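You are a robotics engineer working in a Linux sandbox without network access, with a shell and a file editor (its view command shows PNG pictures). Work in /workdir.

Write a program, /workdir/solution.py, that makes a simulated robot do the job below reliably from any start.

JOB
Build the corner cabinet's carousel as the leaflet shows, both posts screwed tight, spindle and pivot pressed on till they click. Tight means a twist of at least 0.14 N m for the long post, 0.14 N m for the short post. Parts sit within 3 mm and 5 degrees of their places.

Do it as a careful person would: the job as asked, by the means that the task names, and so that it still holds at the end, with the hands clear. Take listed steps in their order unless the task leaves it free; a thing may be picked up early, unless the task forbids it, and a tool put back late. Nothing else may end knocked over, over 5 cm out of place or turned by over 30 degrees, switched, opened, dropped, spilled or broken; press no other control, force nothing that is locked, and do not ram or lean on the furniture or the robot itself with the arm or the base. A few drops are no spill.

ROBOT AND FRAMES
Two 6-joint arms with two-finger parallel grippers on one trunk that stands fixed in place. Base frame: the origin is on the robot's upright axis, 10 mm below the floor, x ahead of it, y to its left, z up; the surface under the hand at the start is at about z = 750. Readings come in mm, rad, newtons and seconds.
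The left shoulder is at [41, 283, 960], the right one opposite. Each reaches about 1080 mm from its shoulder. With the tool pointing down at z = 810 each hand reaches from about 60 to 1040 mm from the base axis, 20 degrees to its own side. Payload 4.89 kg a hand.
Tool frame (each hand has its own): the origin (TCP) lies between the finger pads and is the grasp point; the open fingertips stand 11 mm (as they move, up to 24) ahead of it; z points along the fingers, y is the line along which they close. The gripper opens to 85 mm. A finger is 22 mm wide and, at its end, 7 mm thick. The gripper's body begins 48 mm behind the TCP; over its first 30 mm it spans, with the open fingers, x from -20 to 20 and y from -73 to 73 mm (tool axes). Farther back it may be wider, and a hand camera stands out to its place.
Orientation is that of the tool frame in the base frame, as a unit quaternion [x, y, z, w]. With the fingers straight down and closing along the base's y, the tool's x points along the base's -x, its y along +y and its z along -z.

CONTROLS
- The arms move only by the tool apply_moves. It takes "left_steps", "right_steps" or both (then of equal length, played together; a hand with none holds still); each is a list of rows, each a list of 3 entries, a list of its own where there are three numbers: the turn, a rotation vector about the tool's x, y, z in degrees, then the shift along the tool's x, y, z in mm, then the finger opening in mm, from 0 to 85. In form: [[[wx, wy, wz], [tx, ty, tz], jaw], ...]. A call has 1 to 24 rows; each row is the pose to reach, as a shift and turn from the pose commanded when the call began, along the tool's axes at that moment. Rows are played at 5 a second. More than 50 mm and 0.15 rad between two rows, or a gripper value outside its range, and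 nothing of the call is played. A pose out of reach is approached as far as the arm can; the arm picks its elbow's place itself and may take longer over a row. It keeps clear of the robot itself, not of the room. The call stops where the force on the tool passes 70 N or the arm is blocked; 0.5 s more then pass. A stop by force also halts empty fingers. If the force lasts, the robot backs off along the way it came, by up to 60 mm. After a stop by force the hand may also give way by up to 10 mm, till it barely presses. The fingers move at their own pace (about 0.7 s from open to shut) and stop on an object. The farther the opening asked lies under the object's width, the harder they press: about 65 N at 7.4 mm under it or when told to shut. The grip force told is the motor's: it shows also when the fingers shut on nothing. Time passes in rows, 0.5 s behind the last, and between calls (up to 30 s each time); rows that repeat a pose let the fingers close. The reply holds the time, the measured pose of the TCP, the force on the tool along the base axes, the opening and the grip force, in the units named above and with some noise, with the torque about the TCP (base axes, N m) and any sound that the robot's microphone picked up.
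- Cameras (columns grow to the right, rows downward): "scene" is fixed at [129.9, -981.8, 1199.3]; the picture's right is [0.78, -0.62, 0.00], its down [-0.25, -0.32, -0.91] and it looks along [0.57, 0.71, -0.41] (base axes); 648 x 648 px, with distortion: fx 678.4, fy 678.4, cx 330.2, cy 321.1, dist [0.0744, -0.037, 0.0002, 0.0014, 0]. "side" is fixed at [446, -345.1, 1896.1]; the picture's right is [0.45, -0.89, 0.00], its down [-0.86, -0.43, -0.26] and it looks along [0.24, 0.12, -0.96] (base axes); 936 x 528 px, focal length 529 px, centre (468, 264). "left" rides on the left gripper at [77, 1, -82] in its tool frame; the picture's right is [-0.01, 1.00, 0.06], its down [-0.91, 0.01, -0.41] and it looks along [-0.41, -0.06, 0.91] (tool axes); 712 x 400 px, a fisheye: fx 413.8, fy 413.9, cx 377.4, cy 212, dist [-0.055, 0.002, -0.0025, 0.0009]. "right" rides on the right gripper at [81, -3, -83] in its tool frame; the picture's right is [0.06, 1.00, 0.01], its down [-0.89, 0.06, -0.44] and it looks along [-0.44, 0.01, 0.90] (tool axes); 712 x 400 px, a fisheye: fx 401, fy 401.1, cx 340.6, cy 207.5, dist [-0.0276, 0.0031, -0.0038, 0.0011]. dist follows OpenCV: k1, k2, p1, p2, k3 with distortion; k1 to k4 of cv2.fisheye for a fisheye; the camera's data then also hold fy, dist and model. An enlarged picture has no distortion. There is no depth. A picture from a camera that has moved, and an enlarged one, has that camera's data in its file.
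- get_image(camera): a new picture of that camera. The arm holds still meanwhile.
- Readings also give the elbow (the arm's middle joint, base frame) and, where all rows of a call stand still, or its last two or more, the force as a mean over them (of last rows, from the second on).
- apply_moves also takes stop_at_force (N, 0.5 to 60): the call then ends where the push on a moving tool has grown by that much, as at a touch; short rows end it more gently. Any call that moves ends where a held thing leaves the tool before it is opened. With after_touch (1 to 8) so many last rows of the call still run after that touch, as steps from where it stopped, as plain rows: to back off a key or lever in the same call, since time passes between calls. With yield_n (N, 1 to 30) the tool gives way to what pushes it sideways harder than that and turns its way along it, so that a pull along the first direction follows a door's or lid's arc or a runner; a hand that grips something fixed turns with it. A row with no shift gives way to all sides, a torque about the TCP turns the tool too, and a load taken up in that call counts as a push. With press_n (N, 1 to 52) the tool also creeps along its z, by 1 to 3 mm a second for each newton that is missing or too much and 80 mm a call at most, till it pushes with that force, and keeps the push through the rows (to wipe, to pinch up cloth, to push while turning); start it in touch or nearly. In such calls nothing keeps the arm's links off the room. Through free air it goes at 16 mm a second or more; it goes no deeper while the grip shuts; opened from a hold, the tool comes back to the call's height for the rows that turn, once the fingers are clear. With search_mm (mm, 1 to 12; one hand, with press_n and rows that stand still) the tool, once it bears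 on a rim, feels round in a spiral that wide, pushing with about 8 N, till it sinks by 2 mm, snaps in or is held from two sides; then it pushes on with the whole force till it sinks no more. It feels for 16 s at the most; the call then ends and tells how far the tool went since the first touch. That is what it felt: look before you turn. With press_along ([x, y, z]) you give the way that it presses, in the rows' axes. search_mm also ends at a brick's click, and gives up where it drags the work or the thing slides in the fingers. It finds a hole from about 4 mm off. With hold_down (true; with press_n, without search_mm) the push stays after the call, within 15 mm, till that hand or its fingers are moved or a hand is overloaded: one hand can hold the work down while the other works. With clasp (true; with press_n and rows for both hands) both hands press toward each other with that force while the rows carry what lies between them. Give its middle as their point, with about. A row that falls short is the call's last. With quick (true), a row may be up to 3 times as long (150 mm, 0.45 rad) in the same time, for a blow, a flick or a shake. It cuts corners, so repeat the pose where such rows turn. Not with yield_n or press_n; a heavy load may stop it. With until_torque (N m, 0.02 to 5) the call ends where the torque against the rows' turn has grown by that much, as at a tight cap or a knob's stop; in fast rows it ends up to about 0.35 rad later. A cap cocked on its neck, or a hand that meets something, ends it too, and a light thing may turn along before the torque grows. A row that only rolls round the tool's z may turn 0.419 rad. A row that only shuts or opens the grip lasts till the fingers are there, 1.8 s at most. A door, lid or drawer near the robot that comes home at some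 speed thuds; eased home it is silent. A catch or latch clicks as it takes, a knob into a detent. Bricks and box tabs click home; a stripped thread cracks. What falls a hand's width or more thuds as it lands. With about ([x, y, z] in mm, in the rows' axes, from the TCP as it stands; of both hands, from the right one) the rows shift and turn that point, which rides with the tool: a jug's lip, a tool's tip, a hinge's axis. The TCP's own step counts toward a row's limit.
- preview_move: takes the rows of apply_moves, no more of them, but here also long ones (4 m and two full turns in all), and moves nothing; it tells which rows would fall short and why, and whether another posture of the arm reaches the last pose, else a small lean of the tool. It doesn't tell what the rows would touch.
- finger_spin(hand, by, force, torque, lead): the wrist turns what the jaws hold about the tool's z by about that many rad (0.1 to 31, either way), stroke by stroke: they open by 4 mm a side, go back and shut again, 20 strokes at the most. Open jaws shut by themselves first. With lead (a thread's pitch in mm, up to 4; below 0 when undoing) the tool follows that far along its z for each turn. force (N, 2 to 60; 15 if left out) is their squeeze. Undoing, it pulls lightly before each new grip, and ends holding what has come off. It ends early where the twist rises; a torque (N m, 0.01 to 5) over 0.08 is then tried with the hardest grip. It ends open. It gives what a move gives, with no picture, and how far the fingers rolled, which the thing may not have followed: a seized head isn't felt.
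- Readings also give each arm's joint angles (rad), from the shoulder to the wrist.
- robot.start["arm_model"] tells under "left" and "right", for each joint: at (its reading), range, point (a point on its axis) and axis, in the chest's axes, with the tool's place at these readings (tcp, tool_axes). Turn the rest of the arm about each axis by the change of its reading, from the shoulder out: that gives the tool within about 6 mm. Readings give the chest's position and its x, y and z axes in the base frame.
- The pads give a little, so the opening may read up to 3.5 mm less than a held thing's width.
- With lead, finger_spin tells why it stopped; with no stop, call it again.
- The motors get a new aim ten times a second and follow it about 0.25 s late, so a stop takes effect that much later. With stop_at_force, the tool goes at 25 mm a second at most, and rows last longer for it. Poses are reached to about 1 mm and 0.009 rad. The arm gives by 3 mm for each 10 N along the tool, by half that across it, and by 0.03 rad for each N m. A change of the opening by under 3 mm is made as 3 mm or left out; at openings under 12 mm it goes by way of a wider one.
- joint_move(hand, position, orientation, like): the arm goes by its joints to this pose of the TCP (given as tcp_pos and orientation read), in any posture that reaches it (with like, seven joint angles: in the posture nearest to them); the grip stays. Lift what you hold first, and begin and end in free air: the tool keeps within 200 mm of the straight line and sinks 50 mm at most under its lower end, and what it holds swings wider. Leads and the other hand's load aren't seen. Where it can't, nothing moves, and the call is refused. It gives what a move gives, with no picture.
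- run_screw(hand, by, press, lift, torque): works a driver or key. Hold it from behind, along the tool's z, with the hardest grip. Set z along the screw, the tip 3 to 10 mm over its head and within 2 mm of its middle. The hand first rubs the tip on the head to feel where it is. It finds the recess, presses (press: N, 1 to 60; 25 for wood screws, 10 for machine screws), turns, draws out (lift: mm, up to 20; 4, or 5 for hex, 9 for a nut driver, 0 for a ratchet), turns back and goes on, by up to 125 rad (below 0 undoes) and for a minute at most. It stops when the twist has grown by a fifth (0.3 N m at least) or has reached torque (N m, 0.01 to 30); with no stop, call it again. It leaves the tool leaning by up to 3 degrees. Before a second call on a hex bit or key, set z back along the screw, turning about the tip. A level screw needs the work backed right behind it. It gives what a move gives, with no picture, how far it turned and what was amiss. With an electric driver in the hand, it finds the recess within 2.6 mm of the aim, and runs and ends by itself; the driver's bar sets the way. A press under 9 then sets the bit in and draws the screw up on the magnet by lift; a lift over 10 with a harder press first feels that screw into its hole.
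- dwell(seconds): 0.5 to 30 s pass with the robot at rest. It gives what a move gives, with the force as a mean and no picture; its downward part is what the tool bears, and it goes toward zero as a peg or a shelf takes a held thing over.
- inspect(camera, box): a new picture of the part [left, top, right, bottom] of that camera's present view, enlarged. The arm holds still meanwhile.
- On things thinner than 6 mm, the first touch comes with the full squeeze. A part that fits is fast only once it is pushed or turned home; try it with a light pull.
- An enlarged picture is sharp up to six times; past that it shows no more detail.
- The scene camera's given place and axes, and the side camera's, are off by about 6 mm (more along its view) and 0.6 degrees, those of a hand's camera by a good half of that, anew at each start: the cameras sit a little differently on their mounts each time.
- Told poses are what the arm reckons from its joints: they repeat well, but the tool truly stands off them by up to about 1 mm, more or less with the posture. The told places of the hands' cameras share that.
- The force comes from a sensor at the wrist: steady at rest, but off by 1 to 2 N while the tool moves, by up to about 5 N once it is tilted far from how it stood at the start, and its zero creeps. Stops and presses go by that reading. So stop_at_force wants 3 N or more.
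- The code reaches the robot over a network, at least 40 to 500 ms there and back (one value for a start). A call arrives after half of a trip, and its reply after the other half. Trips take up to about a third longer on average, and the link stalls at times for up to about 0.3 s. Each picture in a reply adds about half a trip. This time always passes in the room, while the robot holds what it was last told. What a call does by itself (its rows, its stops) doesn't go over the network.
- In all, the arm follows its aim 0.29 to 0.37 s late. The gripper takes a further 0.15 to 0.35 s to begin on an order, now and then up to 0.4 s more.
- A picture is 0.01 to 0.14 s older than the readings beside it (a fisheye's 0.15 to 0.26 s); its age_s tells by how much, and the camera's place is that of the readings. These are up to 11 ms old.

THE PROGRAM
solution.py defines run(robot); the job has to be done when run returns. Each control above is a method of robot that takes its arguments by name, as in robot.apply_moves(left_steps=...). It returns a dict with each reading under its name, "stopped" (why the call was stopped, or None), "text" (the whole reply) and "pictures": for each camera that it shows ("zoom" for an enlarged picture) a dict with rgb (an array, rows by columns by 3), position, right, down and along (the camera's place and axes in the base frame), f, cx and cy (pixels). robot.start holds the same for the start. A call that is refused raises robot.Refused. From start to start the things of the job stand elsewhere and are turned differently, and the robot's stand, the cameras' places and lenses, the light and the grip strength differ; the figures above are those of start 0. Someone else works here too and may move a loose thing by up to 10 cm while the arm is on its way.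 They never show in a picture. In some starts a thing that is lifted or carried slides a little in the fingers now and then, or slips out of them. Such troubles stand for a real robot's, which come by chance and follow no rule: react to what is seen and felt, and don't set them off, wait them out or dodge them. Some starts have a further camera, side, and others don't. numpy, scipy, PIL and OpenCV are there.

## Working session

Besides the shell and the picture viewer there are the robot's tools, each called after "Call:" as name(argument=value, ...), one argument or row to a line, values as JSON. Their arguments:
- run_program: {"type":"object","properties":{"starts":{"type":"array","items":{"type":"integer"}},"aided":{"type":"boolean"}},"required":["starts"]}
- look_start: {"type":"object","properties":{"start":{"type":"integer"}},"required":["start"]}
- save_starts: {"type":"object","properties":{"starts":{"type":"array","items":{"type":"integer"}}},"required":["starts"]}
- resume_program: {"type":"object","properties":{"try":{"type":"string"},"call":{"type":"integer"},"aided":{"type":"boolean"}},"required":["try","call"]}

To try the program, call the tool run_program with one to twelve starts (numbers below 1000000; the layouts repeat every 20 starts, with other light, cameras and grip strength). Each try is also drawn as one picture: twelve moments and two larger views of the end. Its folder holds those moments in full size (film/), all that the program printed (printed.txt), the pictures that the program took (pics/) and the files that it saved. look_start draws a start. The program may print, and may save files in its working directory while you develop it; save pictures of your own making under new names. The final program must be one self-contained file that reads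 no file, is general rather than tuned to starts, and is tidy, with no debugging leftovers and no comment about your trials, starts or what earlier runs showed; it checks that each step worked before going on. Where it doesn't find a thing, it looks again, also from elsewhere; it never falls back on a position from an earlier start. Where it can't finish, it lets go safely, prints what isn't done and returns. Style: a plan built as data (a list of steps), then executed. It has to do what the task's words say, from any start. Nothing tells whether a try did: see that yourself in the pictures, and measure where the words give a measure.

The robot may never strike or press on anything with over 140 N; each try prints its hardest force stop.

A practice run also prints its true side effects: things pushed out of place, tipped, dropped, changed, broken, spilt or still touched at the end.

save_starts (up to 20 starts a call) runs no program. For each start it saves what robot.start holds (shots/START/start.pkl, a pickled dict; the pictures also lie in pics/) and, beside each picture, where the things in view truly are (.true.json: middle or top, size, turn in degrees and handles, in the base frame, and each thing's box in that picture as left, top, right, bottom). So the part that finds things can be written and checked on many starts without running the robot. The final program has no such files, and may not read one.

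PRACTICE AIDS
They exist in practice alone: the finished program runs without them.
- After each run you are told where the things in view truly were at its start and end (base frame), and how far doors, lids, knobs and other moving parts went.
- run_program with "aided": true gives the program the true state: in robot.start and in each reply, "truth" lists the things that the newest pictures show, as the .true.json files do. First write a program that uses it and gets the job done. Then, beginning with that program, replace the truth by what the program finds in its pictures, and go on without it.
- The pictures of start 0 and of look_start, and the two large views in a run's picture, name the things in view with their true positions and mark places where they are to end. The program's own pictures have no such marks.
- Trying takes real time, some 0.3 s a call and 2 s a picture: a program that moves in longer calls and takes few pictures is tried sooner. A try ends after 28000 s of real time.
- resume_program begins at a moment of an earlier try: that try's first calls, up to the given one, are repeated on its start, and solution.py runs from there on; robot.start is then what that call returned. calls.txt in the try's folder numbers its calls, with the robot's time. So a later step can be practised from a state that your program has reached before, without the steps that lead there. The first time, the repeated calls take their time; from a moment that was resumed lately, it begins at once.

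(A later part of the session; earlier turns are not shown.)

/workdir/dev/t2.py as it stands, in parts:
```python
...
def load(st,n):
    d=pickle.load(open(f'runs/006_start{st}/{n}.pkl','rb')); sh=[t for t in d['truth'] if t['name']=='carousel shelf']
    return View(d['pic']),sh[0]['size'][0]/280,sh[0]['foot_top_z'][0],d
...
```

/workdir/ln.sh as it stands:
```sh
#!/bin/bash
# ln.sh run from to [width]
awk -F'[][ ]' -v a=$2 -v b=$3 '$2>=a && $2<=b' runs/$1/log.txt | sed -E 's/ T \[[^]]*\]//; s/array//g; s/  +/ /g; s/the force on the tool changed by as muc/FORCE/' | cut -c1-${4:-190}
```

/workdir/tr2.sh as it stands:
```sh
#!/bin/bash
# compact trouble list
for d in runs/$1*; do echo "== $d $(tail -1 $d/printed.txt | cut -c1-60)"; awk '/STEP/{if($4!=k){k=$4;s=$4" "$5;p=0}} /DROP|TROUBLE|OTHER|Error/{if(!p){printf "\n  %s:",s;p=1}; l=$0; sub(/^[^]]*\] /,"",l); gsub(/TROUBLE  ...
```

Call:
run_program(
  starts=[130,131,132,133,134,135,136,137,138,139],
  aided=true,
)

```text
start 130: the program ran to its end; ended at 1631 s after 708 calls; force stops 0; side effects: none; picture: runs/025_start130/film.png
truly, at the start (base frame, mm): carousel base middle [602.0, -104.0, 759.0], turned -21.0 degrees; thrust bearing middle [824.0, 241.0, 762.0], turned -179.0 degrees; carousel shelf middle [559.0, 242.0, 756.0], turned -112.0 degrees; shelf divider middle [862.0, 58.0, 766.0], turned 177.0 degrees; shelf divider middle [864.0, 94.0, 766.0], turned 177.0 degrees; shelf divider middle [866.0, 130.0, 766.0], turned 177.0 degrees; shelf divider middle [868.0, 166.0, 766.0], turned 177.0 degrees; lock ring middle [905.0, 222.0, 763.0], turned 112.0 degrees; spacer sleeve middle [840.0, 341.0, 788.0], turned 34.0 degrees; thrust bearing middle [833.0, -308.0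, 762.0], turned -94.0 degrees; carousel shelf middle [583.0, -445.0, 756.0], turned 83.0 degrees; shelf divider middle [860.0, -158.0, 766.0], turned -178.0 degrees; shelf divider middle [861.0, -193.0, 766.0], turned -178.0 degrees; shelf divider middle [863.0, -229.0, 766.0], turned -178.0 degrees; shelf divider middle [864.0, -265.0, 766.0], turned -178.0 degrees; lock ring middle [903.0, -338.0, 763.0], turned 35.0 degrees
truly, at the end (base frame, mm): carousel base middle [602.0, -105.0, 759.0], turned -22.0 degrees; thrust bearing middle [602.0, -106.0, 772.0], turned 145.0 degrees; carousel shelf middle [602.0, -106.0, 795.0], turned 158.0 degrees; shelf divider middle [532.0, -78.0, 957.0], turned 158.0 degrees; shelf divider middle [631.0, -35.0, 957.0], turned 68.0 degrees; shelf divider middle [531.0, -78.0, 805.0], turned 158.0 degrees; shelf divider middle [630.0, -35.0, 805.0], turned 68.0 degrees; lock ring middle [602.0, -106.0, 972.0], turned 60.0 degrees; spacer sleeve middle [602.0, -105.0, 873.0], turned 6.0 degrees; thrust bearing middle [602.0, -105.0, 924.0], turned -70.0 degrees; carousel shelf middle [602.0, -106.0, 948.0], turned 158.0 degrees; shelf divider middle [574.0, -177.0, 957.0], turned -112.0 degrees; shelf divider middle [673.0, -135.0, 957.0], turned 158.0 degrees; shelf divider middle [574.0, -176.0, 805.0], turned -112.0 degrees; shelf divider middle [672.0, -134.0, 805.0], turned -22.0 degrees; lock ring middle [601.0, -106.0, 820.0], turned 59.0 degrees
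The carousel is built.

start 131: the program ran to its end; ended at 1534 s after 666 calls; force stops 0; side effects: none; picture: runs/025_start131/film.png
truly, at the start (base frame, mm): carousel base middle [597.0, -20.0, 760.0], turned 75.0 degrees; thrust bearing middle [734.0, 307.0, 764.0], turned -81.0 degrees; carousel shelf middle [530.0, 294.0, 757.0], turned -76.0 degrees; shelf divider middle [831.0, 143.0, 767.0], turned -164.0 degrees; shelf divider middle [821.0, 178.0, 767.0], turned -164.0 degrees; shelf divider middle [811.0, 212.0, 767.0], turned -164.0 degrees; shelf divider middle [801.0, 246.0, 767.0], turned -164.0 degrees; lock ring middle [804.0, 326.0, 765.0], turned 104.0 degrees; spacer sleeve middle [718.0, 402.0, 789.0], turned 41.0 degrees; thrust bearing middle [884.0, -269.0, 764.0], turned 15.0 degrees; carousel shelf middle [706.0, -450.0, 757.0], turned -57.0 degrees; shelf divider middle [877.0, -85.0, 767.0], turned -164.0 degrees; shelf divider middle [888.0, -119.0, 767.0], turned -164.0 degrees; shelf divider middle [898.0, -153.0, 767.0], turned -164.0 degrees; shelf divider middle [908.0, -187.0, 767.0], turned -164.0 degrees; lock ring middle [954.0, -225.0, 765.0], turned -114.0 degrees
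truly, at the end (base frame, mm): carousel base middle [597.0, -19.0, 760.0], turned 71.0 degrees; thrust bearing middle [597.0, -19.0, 773.0], turned -110.0 degrees; carousel shelf middle [597.0, -19.0, 796.0], turned 165.0 degrees; shelf divider middle [524.0, 2.0, 958.0], turned 165.0 degrees; shelf divider middle [617.0, 55.0, 958.0], turned 75.0 degrees; shelf divider middle [524.0, 1.0, 806.0], turned 165.0 degrees; shelf divider middle [617.0, 54.0, 806.0], turned 75.0 degrees; lock ring middle [597.0, -18.0, 821.0], turned 43.0 degrees; spacer sleeve middle [597.0, -19.0, 873.0], turned -4.0 degrees; thrust bearing middle [597.0, -19.0, 925.0], turned 45.0 degrees; carousel shelf middle [597.0, -18.0, 948.0], turned -15.0 degrees; shelf divider middle [578.0, -91.0, 958.0], turned -105.0 degrees; shelf divider middle [670.0, -38.0, 958.0], turned 165.0 degrees; shelf divider middle [578.0, -92.0, 806.0], turned -105.0 degrees; shelf divider middle [670.0, -38.0, 806.0], turned -14.0 degrees; lock ring middle [597.0, -19.0, 973.0], turned -83.0 degrees
The carousel is built.

start 132: the program ran to its end; ended at 1841 s after 734 calls; force stops 0; side effects: none; picture: runs/025_start132/film.png
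truly, at the start (base frame, mm): carousel base middle [538.0, -29.0, 766.0], turned -122.0 degrees; thrust bearing middle [736.0, 311.0, 769.0], turned 6.0 degrees; carousel shelf middle [472.0, 260.0, 763.0], turned -93.0 degrees; shelf divider middle [805.0, 131.0, 773.0], turned -169.0 degrees; shelf divider middle [798.0, 166.0, 773.0], turned -169.0 degrees; shelf divider middle [791.0, 201.0, 773.0], turned -169.0 degrees; shelf divider middle [784.0, 236.0, 773.0], turned -169.0 degrees; lock ring middle [808.0, 315.0, 770.0], turned -159.0 degrees; spacer sleeve middle [693.0, 216.0, 791.0], turned 8.0 degrees; thrust bearing middle [868.0, -273.0, 769.0], turned 79.0 degrees; carousel shelf middle [594.0, -377.0, 763.0], turned -76.0 degrees; shelf divider middle [819.0, -92.0, 773.0], turned -152.0 degrees; shelf divider middle [836.0, -124.0, 773.0], turned -152.0 degrees; shelf divider middle [852.0, -156.0, 773.0], turned -152.0 degrees; shelf divider middle [869.0, -187.0, 773.0], turned -152.0 degrees; lock ring middle [934.0, -233.0, 770.0], turned 98.0 degrees
truly, at the end (base frame, mm): carousel base middle [538.0, -30.0, 766.0], turned -125.0 degrees; thrust bearing middle [538.0, -30.0, 779.0], turned -25.0 degrees; carousel shelf middle [538.0, -30.0, 802.0], turned -123.0 degrees; shelf divider middle [475.0, 11.0, 963.0], turned 147.0 degrees; shelf divider middle [579.0, 34.0, 963.0], turned -123.0 degrees; shelf divider middle [474.0, 12.0, 812.0], turned 147.0 degrees; shelf divider middle [580.0, 34.0, 812.0], turned 57.0 degrees; lock ring middle [538.0, -30.0, 827.0], turned -163.0 degrees; spacer sleeve middle [538.0, -30.0, 879.0], turned -12.0 degrees; thrust bearing middle [538.0, -30.0, 931.0], turned 107.0 degrees; carousel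 shelf middle [538.0, -30.0, 954.0], turned -33.0 degrees; shelf divider middle [602.0, -71.0, 812.0], turned -33.0 degrees; shelf divider middle [497.0, -92.0, 812.0], turned -123.0 degrees; shelf divider middle [602.0, -70.0, 963.0], turned 147.0 degrees; shelf divider middle [498.0, -93.0, 963.0], turned -123.0 degrees; lock ring middle [538.0, -30.0, 978.0], turned 125.0 degrees
The carousel is built.

start 133: the program ran to its end; ended at 1719 s after 694 calls; force stops 0; side effects: none; picture: runs/025_start133/film.png
truly, at the start (base frame, mm): carousel base middle [505.0, -271.0, 770.0], turned 177.0 degrees; thrust bearing middle [810.0, -24.0, 774.0], turned 92.0 degrees; carousel shelf middle [579.0, 75.0, 767.0], turned -96.0 degrees; shelf divider middle [802.0, -230.0, 778.0], turned 162.0 degrees; shelf divider middle [814.0, -192.0, 778.0], turned 162.0 degrees; shelf divider middle [826.0, -155.0, 778.0], turned 162.0 degrees; shelf divider middle [838.0, -117.0, 778.0], turned 162.0 degrees; lock ring middle [891.0, -48.0, 775.0], turned 118.0 degrees; spacer sleeve middle [857.0, 77.0, 802.0], turned 113.0 degrees; thrust bearing middle [711.0, -585.0, 774.0], turned -160.0 degrees; carousel shelf middle [465.0, -699.0, 767.0], turned -168.0 degrees; shelf divider middle [760.0, -413.0, 778.0], turned 177.0 degrees; shelf divider middle [758.0, -452.0, 778.0], turned -3.0 degrees; shelf divider middle [756.0, -492.0, 778.0], turned 177.0 degrees; shelf divider middle [754.0, -531.0, 778.0], turned 177.0 degrees; lock ring middle [806.0, -598.0, 775.0], turned 40.0 degrees
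truly, at the end (base frame, mm): carousel base middle [505.0, -272.0, 770.0], turned 176.0 degrees; thrust bearing middle [505.0, -272.0, 953.0], turned 30.0 degrees; carousel shelf middle [504.0, -271.0, 979.0], turned -93.0 degrees; shelf divider middle [509.0, -188.0, 989.0], turned -93.0 degrees; shelf divider middle [420.0, -267.0, 989.0], turned 177.0 degrees; shelf divider middle [589.0, -276.0, 989.0], turned 177.0 degrees; shelf divider middle [500.0, -354.0, 989.0], turned 87.0 degrees; lock ring middle [504.0, -272.0, 1006.0], turned 69.0 degrees; spacer sleeve middle [505.0, -272.0, 896.0], turned 80.0 degrees; thrust bearing middle [505.0, -272.0, 785.0], turned 178.0 degrees; carousel shelf middle [505.0, -271.0, 811.0], turned -94.0 degrees; shelf divider middle [589.0, -277.0, 821.0], turned 176.0 degrees; shelf divider middle [510.0, -188.0, 821.0], turned -93.0 degrees; shelf divider middle [421.0, -266.0, 821.0], turned 177.0 degrees; shelf divider middle [500.0, -356.0, 821.0], turned -94.0 degrees; lock ring middle [505.0, -271.0, 838.0], turned 37.0 degrees
The carousel is built.

start 134: the program ran to its end; ended at 1572 s after 671 calls; force stops 0; side effects: none; picture: runs/025_start134/film.png
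truly, at the start (base frame, mm): carousel base middle [522.0, 6.0, 765.0], turned -145.0 degrees; thrust bearing middle [693.0, 349.0, 769.0], turned -167.0 degrees; carousel shelf middle [450.0, 302.0, 762.0], turned -60.0 degrees; shelf divider middle [792.0, 164.0, 774.0], turned -166.0 degrees; shelf divider middle [783.0, 203.0, 774.0], turned -166.0 degrees; shelf divider middle [774.0, 242.0, 774.0], turned -166.0 degrees; shelf divider middle [764.0, 280.0, 774.0], turned -166.0 degrees; lock ring middle [789.0, 386.0, 770.0], turned 101.0 degrees; spacer sleeve middle [678.0, 457.0, 798.0], turned -12.0 degrees; thrust bearing middle [850.0, -173.0, 769.0], turned 150.0 degrees; carousel shelf middle [628.0, -318.0, 762.0], turned -74.0 degrees; shelf divider middle [845.0, -3.0, 774.0], turned -167.0 degrees; shelf divider middle [854.0, -41.0, 774.0], turned -167.0 degrees; shelf divider middle [863.0, -80.0, 774.0], turned -167.0 degrees; shelf divider middle [872.0, -119.0, 774.0], turned -167.0 degrees; lock ring middle [936.0, -174.0, 770.0], turned -74.0 degrees
truly, at the end (base frame, mm): carousel base middle [523.0, 6.0, 765.0], turned -145.0 degrees; thrust bearing middle [522.0, 6.0, 780.0], turned 169.0 degrees; carousel shelf middle [523.0, 6.0, 806.0], turned -145.0 degrees; shelf divider middle [592.0, 55.0, 986.0], turned -145.0 degrees; shelf divider middle [474.0, 76.0, 986.0], turned 125.0 degrees; shelf divider middle [593.0, 54.0, 816.0], turned 35.0 degrees; shelf divider middle [475.0, 75.0, 816.0], turned 125.0 degrees; lock ring middle [523.0, 6.0, 833.0], turned 45.0 degrees; spacer sleeve middle [523.0, 6.0, 892.0], turned -52.0 degrees; thrust bearing middle [523.0, 6.0, 949.0], turned 168.0 degrees; carousel shelf middle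 [523.0, 6.0, 975.0], turned -55.0 degrees; shelf divider middle [572.0, -64.0, 986.0], turned 125.0 degrees; shelf divider middle [453.0, -42.0, 986.0], turned -145.0 degrees; shelf divider middle [571.0, -64.0, 816.0], turned -55.0 degrees; shelf divider middle [453.0, -42.0, 816.0], turned -145.0 degrees; lock ring middle [523.0, 6.0, 1002.0], turned -83.0 degrees
The carousel is built.

start 135: the program ran to its end; ended at 1832 s after 654 calls; force stops 0; side effects: none; picture: runs/025_start135/film.png
truly, at the start (base frame, mm): carousel base middle [473.0, -206.0, 766.0], turned -73.0 degrees; thrust bearing middle [738.0, 78.0, 771.0], turned 73.0 degrees; carousel shelf middle [515.0, 204.0, 763.0], turned -103.0 degrees; shelf divider middle [725.0, -120.0, 775.0], turned 158.0 degrees; shelf divider middle [740.0, -83.0, 775.0], turned 158.0 degrees; shelf divider middle [755.0, -47.0, 775.0], turned 159.0 degrees; shelf divider middle [770.0, -10.0, 775.0], turned 158.0 degrees; lock ring middle [831.0, 59.0, 772.0], turned -18.0 degrees; spacer sleeve middle [802.0, 183.0, 799.0], turned -61.0 degrees; thrust bearing middle [611.0, -488.0, 771.0], turned -8.0 degrees; carousel shelf middle [353.0, -517.0, 763.0], turned -96.0 degrees; shelf divider middle [696.0, -308.0, 775.0], turned 174.0 degrees; shelf divider middle [692.0, -347.0, 775.0], turned 174.0 degrees; shelf divider middle [688.0, -386.0, 775.0], turned 174.0 degrees; shelf divider middle [683.0, -426.0, 775.0], turned 174.0 degrees; lock ring middle [726.0, -506.0, 772.0], turned 57.0 degrees
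truly, at the end (base frame, mm): carousel base middle [474.0, -206.0, 766.0], turned -75.0 degrees; thrust bearing middle [474.0, -205.0, 949.0], turned 45.0 degrees; carousel shelf middle [474.0, -205.0, 975.0], turned -163.0 degrees; shelf divider middle [449.0, -125.0, 986.0], turned -73.0 degrees; shelf divider middle [553.0, -180.0, 986.0], turned -163.0 degrees; shelf divider middle [394.0, -230.0, 986.0], turned -163.0 degrees; shelf divider middle [499.0, -284.0, 986.0], turned 107.0 degrees; lock ring middle [474.0, -205.0, 1003.0], turned -46.0 degrees; spacer sleeve middle [474.0, -206.0, 892.0], turned -89.0 degrees; thrust bearing middle [475.0, -206.0, 781.0], turned 9.0 degrees; carousel shelf middle [473.0, -205.0, 807.0], turned 17.0 degrees; shelf divider middle [498.0, -286.0, 817.0], turned -73.0 degrees; shelf divider middle [393.0, -229.0, 817.0], turned -163.0 degrees; shelf divider middle [554.0, -181.0, 817.0], turned -163.0 degrees; shelf divider middle [449.0, -125.0, 817.0], turned 106.0 degrees; lock ring middle [474.0, -206.0, 834.0], turned 43.0 degrees
The carousel is built.

start 136: the program ran to its end; ended at 1832 s after 687 calls; force stops 0; side effects: none; picture: runs/025_start136/film.png
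truly, at the start (base frame, mm): carousel base middle [418.0, -96.0, 759.0], turned 79.0 degrees; thrust bearing middle [627.0, 188.0, 763.0], turned 109.0 degrees; carousel shelf middle [431.0, 187.0, 756.0], turned -11.0 degrees; shelf divider middle [695.0, -6.0, 767.0], turned -177.0 degrees; shelf divider middle [693.0, 33.0, 767.0], turned -177.0 degrees; shelf divider middle [691.0, 71.0, 767.0], turned -177.0 degrees; shelf divider middle [689.0, 110.0, 767.0], turned -177.0 degrees; lock ring middle [724.0, 204.0, 764.0], turned -17.0 degrees; spacer sleeve middle [637.0, 293.0, 790.0], turned -47.0 degrees; thrust bearing middle [673.0, -366.0, 763.0], turned -103.0 degrees; carousel shelf middle [434.0, -529.0, 756.0], turned -48.0 degrees; shelf divider middle [712.0, -203.0, 767.0], turned -178.0 degrees; shelf divider middle [713.0, -241.0, 767.0], turned -178.0 degrees; shelf divider middle [715.0, -279.0, 767.0], turned -178.0 degrees; shelf divider middle [716.0, -318.0, 767.0], turned -178.0 degrees; lock ring middle [772.0, -378.0, 764.0], turned 162.0 degrees
truly, at the end (base frame, mm): carousel base middle [418.0, -96.0, 759.0], turned 79.0 degrees; thrust bearing middle [419.0, -95.0, 773.0], turned 83.0 degrees; carousel shelf middle [419.0, -96.0, 798.0], turned -101.0 degrees; shelf divider middle [403.0, -176.0, 972.0], turned -102.0 degrees; shelf divider middle [435.0, -15.0, 972.0], turned 79.0 degrees; shelf divider middle [338.0, -80.0, 808.0], turned 169.0 degrees; shelf divider middle [435.0, -15.0, 808.0], turned 79.0 degrees; lock ring middle [418.0, -95.0, 988.0], turned -43.0 degrees; spacer sleeve middle [419.0, -96.0, 881.0], turned -87.0 degrees; thrust bearing middle [419.0, -96.0, 937.0], turned -73.0 degrees; carousel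 shelf middle [419.0, -96.0, 962.0], turned 79.0 degrees; shelf divider middle [499.0, -112.0, 972.0], turned 169.0 degrees; shelf divider middle [338.0, -80.0, 972.0], turned 168.0 degrees; shelf divider middle [403.0, -175.0, 808.0], turned -101.0 degrees; shelf divider middle [500.0, -112.0, 808.0], turned -11.0 degrees; lock ring middle [418.0, -96.0, 824.0], turned -178.0 degrees
The carousel is built.

start 137: the program ran to its end; ended at 1562 s after 653 calls; force stops 0; side effects: none; picture: runs/025_start137/film.png
truly, at the start (base frame, mm): carousel base middle [662.0, -82.0, 753.0], turned -82.0 degrees; thrust bearing middle [821.0, 257.0, 757.0], turned -143.0 degrees; carousel shelf middle [545.0, 235.0, 750.0], turned 34.0 degrees; shelf divider middle [831.0, 101.0, 761.0], turned 173.0 degrees; shelf divider middle [836.0, 137.0, 761.0], turned 173.0 degrees; shelf divider middle [840.0, 173.0, 761.0], turned 173.0 degrees; shelf divider middle [845.0, 210.0, 761.0], turned 173.0 degrees; lock ring middle [897.0, 274.0, 758.0], turned -10.0 degrees; spacer sleeve middle [829.0, 390.0, 783.0], turned 176.0 degrees; thrust bearing middle [898.0, -313.0, 757.0], turned 20.0 degrees; carousel shelf middle [715.0, -383.0, 750.0], turned -63.0 degrees; shelf divider middle [890.0, -130.0, 761.0], turned -161.0 degrees; shelf divider middle [901.0, -164.0, 761.0], turned -161.0 degrees; shelf divider middle [913.0, -199.0, 761.0], turned -161.0 degrees; shelf divider middle [924.0, -234.0, 761.0], turned -161.0 degrees; lock ring middle [968.0, -275.0, 758.0], turned -87.0 degrees
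truly, at the end (base frame, mm): carousel base middle [661.0, -81.0, 753.0], turned -82.0 degrees; thrust bearing middle [661.0, -81.0, 766.0], turned -120.0 degrees; carousel shelf middle [662.0, -81.0, 790.0], turned 10.0 degrees; shelf divider middle [738.0, -68.0, 956.0], turned -170.0 degrees; shelf divider middle [648.0, -4.0, 956.0], turned 100.0 degrees; shelf divider middle [739.0, -68.0, 800.0], turned 10.0 degrees; shelf divider middle [649.0, -5.0, 800.0], turned 100.0 degrees; lock ring middle [661.0, -81.0, 971.0], turned -46.0 degrees; spacer sleeve middle [661.0, -81.0, 869.0], turned 141.0 degrees; thrust bearing middle [661.0, -81.0, 922.0], turned 42.0 degrees; carousel shelf middle [661.0, -80.0, 946.0], turned 9.0 degrees; shelf divider middle [585.0, -95.0, 800.0], turned -170.0 degrees; shelf divider middle [674.0, -158.0, 800.0], turned -81.0 degrees; shelf divider middle [584.0, -93.0, 956.0], turned -170.0 degrees; shelf divider middle [674.0, -157.0, 956.0], turned -81.0 degrees; lock ring middle [661.0, -81.0, 815.0], turned -4.0 degrees
The carousel is built.

start 138: the program ran to its end; ended at 1983 s after 746 calls; force stops 0; side effects: none; picture: runs/025_start138/film.png
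truly, at the start (base frame, mm): carousel base middle [444.0, 61.0, 768.0], turned -70.0 degrees; thrust bearing middle [641.0, 386.0, 772.0], turned 98.0 degrees; carousel shelf middle [396.0, 348.0, 765.0], turned -101.0 degrees; shelf divider middle [687.0, 187.0, 776.0], turned -180.0 degrees; shelf divider middle [687.0, 224.0, 776.0], turned -180.0 degrees; shelf divider middle [687.0, 260.0, 776.0], turned -180.0 degrees; shelf divider middle [686.0, 297.0, 776.0], turned -180.0 degrees; lock ring middle [730.0, 367.0, 773.0], turned 11.0 degrees; spacer sleeve middle [647.0, 474.0, 798.0], turned -7.0 degrees; thrust bearing middle [758.0, -184.0, 772.0], turned 129.0 degrees; carousel shelf middle [529.0, -249.0, 765.0], turned -78.0 degrees; shelf divider middle [777.0, -7.0, 776.0], turned -170.0 degrees; shelf divider middle [783.0, -43.0, 776.0], turned -170.0 degrees; shelf divider middle [789.0, -79.0, 776.0], turned -170.0 degrees; shelf divider middle [795.0, -116.0, 776.0], turned -170.0 degrees; lock ring middle [847.0, -163.0, 773.0], turned 131.0 degrees
truly, at the end (base frame, mm): carousel base middle [445.0, 61.0, 768.0], turned -71.0 degrees; thrust bearing middle [445.0, 61.0, 782.0], turned 58.0 degrees; carousel shelf middle [445.0, 61.0, 806.0], turned 111.0 degrees; shelf divider middle [517.0, 89.0, 971.0], turned -159.0 degrees; shelf divider middle [417.0, 134.0, 971.0], turned 111.0 degrees; shelf divider middle [520.0, 89.0, 815.0], turned 21.0 degrees; shelf divider middle [417.0, 134.0, 815.0], turned 111.0 degrees; lock ring middle [445.0, 62.0, 831.0], turned -28.0 degrees; spacer sleeve middle [444.0, 61.0, 885.0], turned -62.0 degrees; thrust bearing middle [444.0, 61.0, 938.0], turned 150.0 degrees; carousel shelf middle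 [445.0, 61.0, 962.0], turned 21.0 degrees; shelf divider middle [473.0, -11.0, 971.0], turned -69.0 degrees; shelf divider middle [373.0, 34.0, 971.0], turned -159.0 degrees; shelf divider middle [473.0, -12.0, 815.0], turned -69.0 degrees; shelf divider middle [372.0, 33.0, 815.0], turned -159.0 degrees; lock ring middle [445.0, 61.0, 987.0], turned -173.0 degrees
The carousel is built.

start 139: the program ran to its end; ended at 1703 s after 698 calls; force stops 0; side effects: none; picture: runs/025_start139/film.png
truly, at the start (base frame, mm): carousel base middle [442.0, -254.0, 758.0], turned -83.0 degrees; thrust bearing middle [764.0, -36.0, 762.0], turned 155.0 degrees; carousel shelf middle [580.0, 79.0, 755.0], turned 167.0 degrees; shelf divider middle [764.0, -196.0, 766.0], turned 167.0 degrees; shelf divider middle [773.0, -159.0, 766.0], turned 167.0 degrees; shelf divider middle [781.0, -122.0, 766.0], turned 167.0 degrees; shelf divider middle [790.0, -85.0, 766.0], turned 167.0 degrees; lock ring middle [854.0, -7.0, 763.0], turned 149.0 degrees; spacer sleeve middle [792.0, 102.0, 789.0], turned -75.0 degrees; thrust bearing middle [679.0, -622.0, 762.0], turned -119.0 degrees; carousel shelf middle [455.0, -584.0, 755.0], turned 75.0 degrees; shelf divider middle [695.0, -414.0, 766.0], turned -171.0 degrees; shelf divider middle [701.0, -452.0, 766.0], turned -171.0 degrees; shelf divider middle [707.0, -489.0, 766.0], turned -171.0 degrees; shelf divider middle [712.0, -526.0, 766.0], turned -171.0 degrees; lock ring middle [762.0, -598.0, 763.0], turned 123.0 degrees
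truly, at the end (base frame, mm): carousel base middle [443.0, -253.0, 758.0], turned -86.0 degrees; thrust bearing middle [443.0, -253.0, 933.0], turned -154.0 degrees; carousel shelf middle [443.0, -253.0, 958.0], turned -174.0 degrees; shelf divider middle [434.0, -171.0, 968.0], turned -84.0 degrees; shelf divider middle [522.0, -244.0, 968.0], turned -174.0 degrees; shelf divider middle [364.0, -261.0, 968.0], turned -174.0 degrees; shelf divider middle [451.0, -332.0, 968.0], turned 96.0 degrees; lock ring middle [443.0, -253.0, 983.0], turned 96.0 degrees; spacer sleeve middle [443.0, -253.0, 878.0], turned -121.0 degrees; thrust bearing middle [443.0, -253.0, 772.0], turned -110.0 degrees; carousel shelf middle [444.0, -253.0, 797.0], turned -173.0 degrees; shelf divider middle [434.0, -174.0, 807.0], turned 97.0 degrees; shelf divider middle [524.0, -243.0, 807.0], turned -173.0 degrees; shelf divider middle [364.0, -263.0, 807.0], turned -173.0 degrees; shelf divider middle [454.0, -333.0, 807.0], turned -83.0 degrees; lock ring middle [444.0, -254.0, 823.0], turned 144.0 degrees
The carousel is built.
```

```bash
cd /workdir; cp -r src src_025; ./tr2.sh 025 | cut -c1-420; grep -h -c FORCE runs/025*/log.txt | tr '\n' ' '
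```

```text
== runs/025_start130 The carousel is built.
  5 divider: [280] OTHER divider [0.87] d [-0.4 -1.1 16.3] r [-0.6 0.4 -0.3] er;
  18 pivot: [664] miss;
== runs/025_start131 The carousel is built.
  2 shelf: [169] miss;
== runs/025_start132 The carousel is built.
  7 lock: [297] miss;
  9 short: [373] miss; [388] miss;
== runs/025_start133 The carousel is built.
  17 spindle: [649] OTHER spindle [0.68] d [ 0.8 -0.2 -1. ] r [-0. -0.7 0. ] ;
== runs/025_start134 The carousel is built.

== runs/025_start135 The carousel is built.

== runs/025_start136 The carousel is built.
  18 pivot: [644] miss;
== runs/025_start137 The carousel is built.

== runs/025_start138 The carousel is built.
  5 divider: [246] miss;
  16 lock: [621] lock ring doesn't sit in its place; [651] lock ring doesn't sit in its place;
== runs/025_start139 The carousel is built.
  : [88] OTHER long post [0.76] d [ 1.2 -0.1 -4.8] r [-0. -0.2 -0. ] ;
  2 shelf: [171] miss;
  11 shelf: [469] miss;
0 0 0 0 0 0 0 0 0 0 
```

View /workdir/runs/025_start138/film.png

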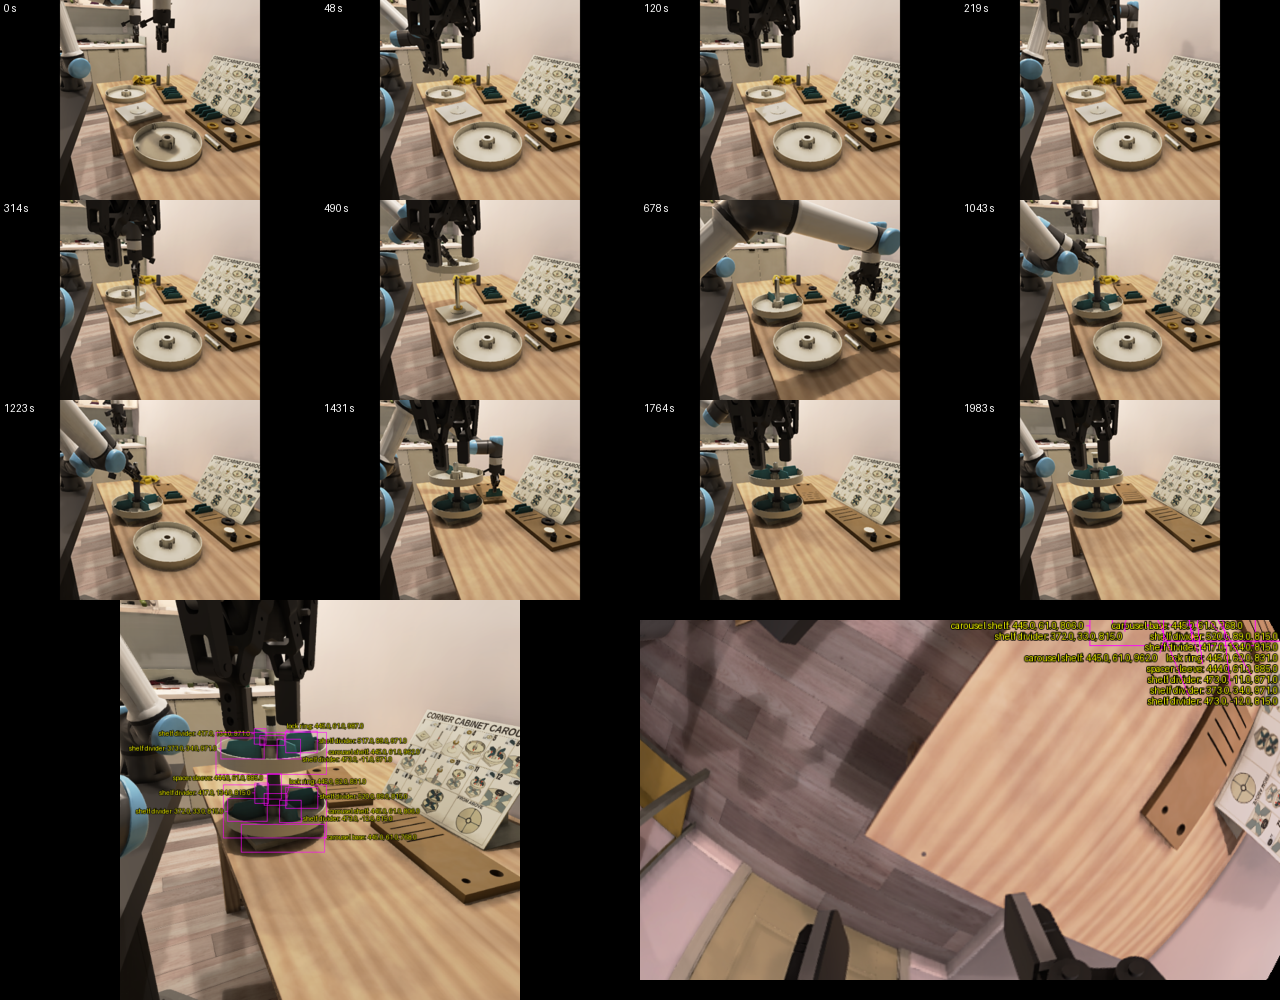

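```bash
cd /workdir && f(){ echo "-- $1"; ./ln.sh 025_start$1 $2 $3 165; }; f 138 614 660 | grep -E "^--|HELD|OTHER|PIN|TROUBLE|STOCK|GRASP"; f 130 660 665 | tail -7; f 131 165 169|tail -6; f 139 168 171 | tail -5; f 139 466 469 | tail -5; f 136 640 644 | tail -6
```

```text
-- 138
[617 1684] PIN lock ring [0.99 0.94] [444.2 60.2 981.7] d [-0.1 -0.7 -3.1] r [-0. 0. -0.] err [-0.8 0.2 0.5] yaw 0.0 tilt 0
[621 1693] PIN lock ring [0.92 0.93] [444.4 60.3 981.5] d [ 0.2 0.1 -3.3] r [-0. 0. 0.] err [-0.6 0.3 0.2] yaw 0.0 tilt 0
[621 1693] TROUBLE the lock ring doesn't sit in its place
[626 1709] PIN lock ring [0.95 0.87] [444.5 61.1 981.3] d [ 0.1 0.8 -0.1] r [ 0. 0. -0.] err [-0.5 1.1 0.1] yaw 0.0 tilt 0
[626 1709] GRASP left roll -5 tilt -0 o 71 0.1s
[629 1716] PIN lock ring [0.91] [444.5 60.8 981.5] d [-0. -0.2 0.2] r [-0. -0. -0.] err [-0.5 0.8 0.3] yaw 0.0 tilt 0
[637 1732] PIN short post [0.9 0.88] [444.5 61.8 944.4] d [0.3 1.6 0.1] r [ 0. -0. -0.] 
[638 1732] HELD lock ring [0.89, 0.88] d [0.8 0.8 0.1] r [ 0.1 -0. -0. ] err [-0.1 0.2 0.9] yaw 0.0 tilt 0 
[647 1756] PIN lock ring [0.95 0.85] [444.5 61.5 981.4] d [-0.1 -0.3 -3.5] r [-0. 0. -0.] err [-0.5 0.5 0.2] yaw 0.0 tilt 0
[651 1764] PIN lock ring [0.95 0.87] [444.5 61.3 981.3] d [ 0.1 -0.2 -3.7] r [-0. 0. -0.] err [-0.5 0.3 0. ] yaw 0.0 tilt 0
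[651 1764] TROUBLE the lock ring doesn't sit in its place
[655 1772] PIN lock ring [0.93 0.91] [444.4 61.6 981.2] d [-0.1 0.2 -0. ] r [ 0. 0. -0.] err [-0.6 0.6 0. ] yaw 0.0 tilt 0
[655 1772] GRASP left roll -5 tilt -0 o 71 0.1s
[658 1779] PIN lock ring [0.92] [444.5 61.3 981.4] d [ 0.1 -0.3 0.2] r [-0. -0. -0.] err [-0.5 0.3 0.2] yaw 0.0 tilt 0
[660 1543] PIN spindle [0.84 0.86] [ 601.9 -105.5 992.3] d [0. 0.1 0. ] r [ 0. 0. -0.] 
[660 1543] STEP 18 pivot cpu 263
[661 1548] r 18 [ 851.57 -378.69 877.28] [-7.5 -0.4 0.1] F [-1.1 0.5 0.3] o 59.8 0.0 
[663 1551] r 6 [ 786.49 -370.49 859.46] [-7.3 35.8 -0. ] F [-2.5 -1.1 0.2] o 59.8 0.1 
[664 1551] PIN pivot [0.18 0.14] [ 837.5 -374.8 759.2] d [-8.3 12.6 1.7] r [0. 0. 0.] 
[664 1551] TROUBLE the pivot is not where it was
[665 1554] r 2 [ 786.29 -370.59 859.56] [-7.3 35.8 -0. ] F [-2.3 -1.1 0.3] o 85.0 0.1 
[166 386] PIN shelf [0.8 0.84] [530.3 294.9 738.5] d [-0.1 -0.1 0.1] r [ 0. -0. -0.] err [0.3 0.9 0.2] yaw -0.5 tilt 0
[166 386] GRASP left roll 72 tilt 40 o 57 0.3s
[167 396] l 2 [370.41 191.17 919.08] [31.1 36.3 -0.2] F [ 1.2 2. -2.2] o 57.6 0.1 
[168 398] l 9 [514.24 268.57 800.86] [58.5 40.2 -0. ] F [ 0.3 0.8 -2.6] o 57.6 0.1 
[169 398] PIN shelf [0.14] [530. 295. 738.3] d [-0.3 0.1 -0.1] r [-0. -0. 0.8] err [70. 53. 0.1] yaw 0.4 tilt 0
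[169 398] TROUBLE the shelf is not where it was
-- 139
[168 412] r 10 [ 428.53 -522.41 1018.83] [-70.6 -0.1 -0.1] F [-0.3 -1. -0.4] o 60.4 0.1 
[170 414] r 6 [ 381.95 -388.57 929.46] [-70.9 36. -0.1] F [ 0. -0.1 -0.8] o 60.4 0.0 
[171 414] PIN shelf [0.05 0.11] [ 447.9 -573.7 738.7] d [-7.3 10.4 3.5] r [-0. -0. 5.4] err [ 21.9 -59.7 3.6] yaw 5.1 tilt 0
[171 414] TROUBLE the shelf is not where it was
[466 1136] l 2 [577.06 83.98 769.22] [-58.5 39.9 0.1] F [-0.9 -3.4 4.9] o 47.2 14.2 
[467 1138] l 3 [576.86 83.68 777.12] [-58.6 39.8 0. ] F [-1. -2.4 -1.1] o 47.2 13.9 
[468 1139] l 2 [577.26 84.58 787.62] [-58.5 39.9 0.2] F [-1.3 -2.2 -0.6] o 46.8 65.7 
[469 1141] l 24 [577.16 84.38 908.02] [-58.6 40.1 0.3] F [-1.1 -2.7 1. ] o 16.4 1.9 the held thing left the tool; the comma 
[469 1141] TROUBLE the shelf is not where it was
[640 1727] r 8 {'stop_at_force': 6} [ 728.33 -446.56 788.54] [-12.2 -0.2 0.1] F [ 0.8 -0.5 0.3] o 53.7 0.1 
[641 1729] r 2 [ 728.43 -446.36 787.94] [-12.2 -0.1 0.1] F [ 0.5 -0.5 0.3] o 42.5 64.9 
[642 1731] r 3 [ 728.13 -446.26 798.34] [-12.2 -0.1 0.1] F [ 0.5 -0.5 -0.7] o 42.5 65.0 
[643 1732] r 2 [ 728.03 -446.16 807.74] [-12.2 -0.2 0.1] F [ 0.6 -0.6 -0.6] o 42.5 64.9 
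[644 1735] r 24 [ 727.93 -446.36 1070.84] [-12.2 -0. 0.2] F [ 0.7 -0.6 -0.3] o 5.5 2.0 the held thing left the tool; the comma ['heard: thud']
[644 1735] TROUBLE the pivot is not where it was
```

```bash
cd /workdir && f(){ echo "-- $1"; ./ln.sh 025_start$1 $2 $3 165; }; f 132 295 297 | tail -4; f 132 369 392 | grep -E "^--|HELD|OTHER|PIN|TROUBLE|STOCK|GRASP|FORCE"; f 138 244 246 | tail -3; f 130 272 280 | grep -E "HELD|OTHER"; f 133 640 649 | grep -E "HELD|OTHER"; f 139 80 88 | grep -E "HELD|OTHER"
```

```text
[295 698] l 2 [738.19 297.02 851.75] [ 1.9 36. 0.3] F [0.1 1. 0.6] o 70.0 0.0 
[296 700] l 4 [775.02 315.31 818.14] [ 0.1 40. 0. ] F [0. 1.3 0.1] o 70.0 0.1 
[297 700] PIN lock ring [0.16] [803.5 314.6 764.6] d [-4.1 -0.4 -0.1] r [ 0. 0. -0.] err [ 36.5 -32.4 0.3] yaw 0.0 tilt 0
[297 700] TROUBLE the lock ring is not where it was
-- 132
[369 837] STOCK short post [np.float64(0.58)] next 0.35 135s [(([ 386., -178., 756.]), 'LYING')]
[373 874] PIN short post [0.28 0.22] [ 405.3 -219. 758.4] d [11.6 -2.4 2.8] r [0. 0. 0.1] 
[373 874] PIN short post [0.26 0.23] [ 389.6 -141.6 758. ] d [11.6 -2.3 2.4] r [0. 0. 0.1] 
[373 874] TROUBLE the short post is not where it was
[378 884] STOCK short post [] next 0.37 145s []
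[383 923] STOCK short post [0.53] next 0.36 152s [(([220., 112., 764.]), 'LYING')]
[388 965] PIN short post [0.19 0.43] [192.9 103.4 766.5] d [11.5 -1. 4. ] r [-0.2 1.2 0.6] 
[388 965] PIN short post [0.26 0.46] [270.3 119.3 766. ] d [11.4 0.7 3.5] r [ 0.1 -0.2 2. ] 
[388 965] TROUBLE the short post is not where it was
[245 695] r 3 [ 794.94 -114.88 813.32] [ 9.6 -0.2 0.1] F [-1.1 -0.1 0.5] o 4.1 45.6 
[246 697] r 3 [ 795.04 -114.88 833.22] [ 9.6 -0.2 0.1] F [-0.9 0. 0.5] o 0.0 39.9 the held thing left the tool; the comma 
[246 697] TROUBLE the divider is not where it was
[274 655] HELD divider [0.77, 0.85] d [ 0.3 0.9 -15.5] r [ 0.6 -0.2 0.2] err [ 0.4 0.7 -16.1] yaw -0.1 tilt 0 SLID
[280 677] OTHER divider [0.87] d [-0.4 -1.1 16.3] r [-0.6 0.4 -0.3] err [ 0.2 -0.2 -0.8] yaw -0.4 tilt 0 SLID
[644 1613] HELD spindle [0.87, 0.87] d [-0.4 0. -0.1] r [ 0. -0. -0.] 
[649 1629] OTHER spindle [0.68] d [ 0.8 -0.2 -1. ] r [-0. -0.7 0. ] 
[82 208] HELD long post [0.44, 0.57] d [ -0.5 0.6 -24.2] r [ 0.1 0.2 -0. ] SLID
[88 225] OTHER long post [0.76] d [ 1.2 -0.1 -4.8] r [-0. -0.2 -0. ] SLID
```

```bash
cd /workdir && grep -E "PIN (short post|long post|spindle|pivot|base|sleeve)|STEP (9|10) " runs/025_start138/log.txt | sed -E 's/  +/ /g' | cut -c1-150; python3 - <<'EOF'
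import pickle,glob
for d in sorted(glob.glob('runs/02[45]*')):
    s=pickle.load(open(d+'/state.pkl','rb')); B={p['kind']:p['pos'][2] for p in s['built']}; k=s['scale']; L=s['level']
    if 'pivot' in B: print(d[-3:],'s %.3f'%k,*['%s %.1f'%(n,B[n]-L-h*k) for n,h in(('base',0),('shelf',204),('lock ring',244),('short post',202),('spindle',270),('pivot',310))])
EOF
```

```text
[48 136] PIN base [0.8 0.81] [443.7 61.4 745.9] d [ 0.1 -0.8 -0.3] r [ 0. 0. -0.] err [-0.3 0.4 0.1] yaw 0.7 tilt 0
[71 222] PIN long post [0.85 0.71] [724.1 474.9 749.6] d [ 1.4 0. -1.4] r [-0. -0. 0.] 
[74 228] PIN long post [0.77] [724.5 474.8 749.7] d [ 0.3 -0.1 0.1] r [ 0. 0. -0.] 
[82 247] PIN base [0.85 0.88] [444.1 61.8 746.4] d [0.3 0.4 0.5] r [0. 0. 0.] err [0.1 0.8 0.5] yaw 0.7 tilt 0
[129 373] PIN long post [0.76 0.73] [445.3 62.1 777.6] d [1.3 0.4 0.4] r [0. 0. 0.] 
[144 410] PIN long post [0.69 0.66] [445.3 61.9 777.4] d [-0. -0.3 -0.2] r [-0. 0. -0.] 
[159 450] PIN long post [0.74 0.67] [445.4 61.4 776.6] d [ 0.1 -0.5 -0.8] r [-0. -0. 0.] 
[322 885] PIN long post [0.61 0.68] [444.7 61.9 777.7] d [-1.6 1.6 1.3] r [-0. 0. 0.] 
[337 924] PIN sleeve [0.97 0.92] [646.7 474.2 749.7] d [ 0.8 -0.1 -1.1] r [-0. -0. -0.] err [-0.3 0.2 -0. ] yaw 0.0 tilt 0
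[340 929] PIN sleeve [0.97] [646.8 474.3 750.1] d [0.1 0. 0.4] r [0. 0. 0.] err [-0.2 0.3 0.4] yaw 0.0 tilt 0
[348 948] PIN long post [0.87 0.9 ] [445.1 62.4 779.6] d [0.4 0.5 1.9] r [0. 0. 0.] 
[359 975] PIN sleeve [0.97 0.92] [444.8 61.7 836.9] d [-0.2 -0.7 -2.5] r [-0. 0. -0.] err [-0.2 0.7 0.1] yaw 0.0 tilt 0
[363 983] PIN sleeve [0.99 0.94] [444.7 62. 836.8] d [-0.1 0.2 -2.6] r [ 0. -0. 0.] err [-0.3 1. -0. ] yaw 0.0 tilt 0
[363 983] STEP 9 short post cpu 185
[368 998] PIN short post [0.71 0.67] [ 718.1 -316.8 758.5] d [-0.1 0.2 -0.1] r [0. 0. 0.1] 
[368 998] PIN short post [0.81 0.67] [ 703.6 -237.3 758.5] d [-0.2 0. -0.1] r [0. 0. 0.2] 
[371 1009] PIN short post [0.84] [ 703.7 -237.5 758.6] d [ 0.1 -0.2 0.1] r [0. 0. 0.] 
[380 1031] PIN long post [0.61 0.59] [444.9 61.2 777.3] d [ 0.1 -0.5 -2.2] r [-0. -0. 0.] 
[436 1172] PIN short post [0.87 0.86] [444.8 60.9 941.9] d [-0.1 -0.3 0.5] r [-0. 0. 0.] 
[436 1172] STEP 10 bearing cpu 192
[451 1208] PIN short post [0.84 0.84] [444.3 60.9 942.3] d [-0.5 -0.1 0.4] r [-0. -0. 0.] 
[465 1245] PIN short post [0.84 0.88] [444.7 61.2 942.2] d [ 0.4 0.3 -0.1] r [0. 0. 0.] 
[607 1660] PIN short post [0.92 0.96] [444.3 60.8 944.3] d [-0.6 -0.9 2.3] r [-0. 0. 0.] 
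[637 1732] PIN short post [0.9 0.88] [444.5 61.8 944.4] d [0.3 1.6 0.1] r [ 0. -0. -0.] 
[666 1796] PIN short post [1. 0.88] [444.8 61.5 943.5] d [ 0.3 0. -0.9] r [ 0. -0. -0.] 
[685 1841] PIN spindle [0.91 0.85] [ 786.9 -296.6 752.3] d [-0.3 0.3 1. ] r [-0. -0. -0.] 
[688 1848] PIN spindle [0.79] [ 787.1 -296.4 752.1] d [ 0.2 0.2 -0.2] r [ 0. -0. 0.] 
[697 1869] PIN short post [0.82 0.84] [444.6 61. 942.6] d [-0.1 -0.3 -0.8] r [-0. -0. 0.] 
[713 1906] PIN spindle [0.85 0.81] [ 444.7 61.1 1007.7] d [ 0.1 0.1 -0.5] r [-0. -0. -0.] 
[717 1916] PIN pivot [0.99 0.96] [ 793.7 -252.6 767.5] d [0. 0.4 0.1] r [ 0. -0. -0.] 
[720 1921] PIN pivot [0.98] [ 793.8 -252.8 767.4] d [ 0.1 -0.2 -0.1] r [-0. -0. 0.] 
[729 1942] PIN spindle [0.86 0.85] [ 444.3 60.8 1008.8] d [-0.4 -0.2 1.1] r [-0. 0. 0.] 
[745 1977] PIN pivot [0.98 0.91] [ 444.6 61. 1046.6] d [ 0.3 0.2 -0.8] r [-0. -0. 0.] 
120 s 0.932 base 0.4 shelf -1.4 lock ring -0.5 short post 0.4 spindle 0.4 pivot 1.7
122 s 0.978 base 1.1 shelf -0.5 lock ring -0.4 short post 1.1 spindle 1.1 pivot 0.9
124 s 0.938 base 1.2 shelf -0.0 lock ring 0.8 short post 1.2 spindle 1.2 pivot 0.9
125 s 0.992 base 1.0 shelf -0.9 lock ring -0.1 short post 1.0 spindle 1.0 pivot 1.7
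126 s 0.924 base 2.3 shelf 0.9 lock ring 0.6 short post 2.3 spindle 2.3 pivot 0.7
127 s 0.994 base 1.9 shelf 0.5 lock ring 0.5 short post 1.9 spindle 1.9 pivot 1.0
128 s 0.979 base 1.4 shelf 0.0 lock ring 0.1 short post 1.4 spindle 1.4 pivot 0.6
129 s 0.950 base 0.6 shelf -0.6 lock ring -0.3 short post 0.6 spindle 0.6 pivot 1.7
130 s 0.943 base 2.0 shelf 1.1 lock ring 0.6 short post 2.0 spindle 2.0 pivot 1.6
131 s 0.939 base 1.4 shelf -0.0 lock ring -0.0 short post 1.4 spindle 1.4 pivot 1.9
132 s 0.939 base 0.9 shelf -1.1 lock ring -0.3 short post 0.9 spindle 0.9 pivot 1.5
133 s 1.040 base 1.4 shelf -0.6 lock ring -0.1 short post 1.4 spindle 1.4 pivot 1.4
134 s 1.048 base 0.5 shelf -1.2 lock ring -1.0 short post 0.5 spindle 0.5 pivot 0.8
135 s 1.043 base 1.2 shelf -0.5 lock ring -1.4 short post 1.2 spindle 1.2 pivot 0.9
136 s 1.013 base 2.3 shelf 0.8 lock ring -0.6 short post 2.3 spindle 2.3 pivot 1.7
137 s 0.964 base 1.2 shelf -0.5 lock ring 0.6 short post 1.2 spindle 1.2 pivot 0.7
138 s 0.965 base 1.8 shelf 0.3 lock ring -1.1 short post 1.8 spindle 1.8 pivot 1.0
139 s 0.994 base 1.3 shelf -0.8 lock ring -1.0 short post 1.3 spindle 1.3 pivot 1.2
```

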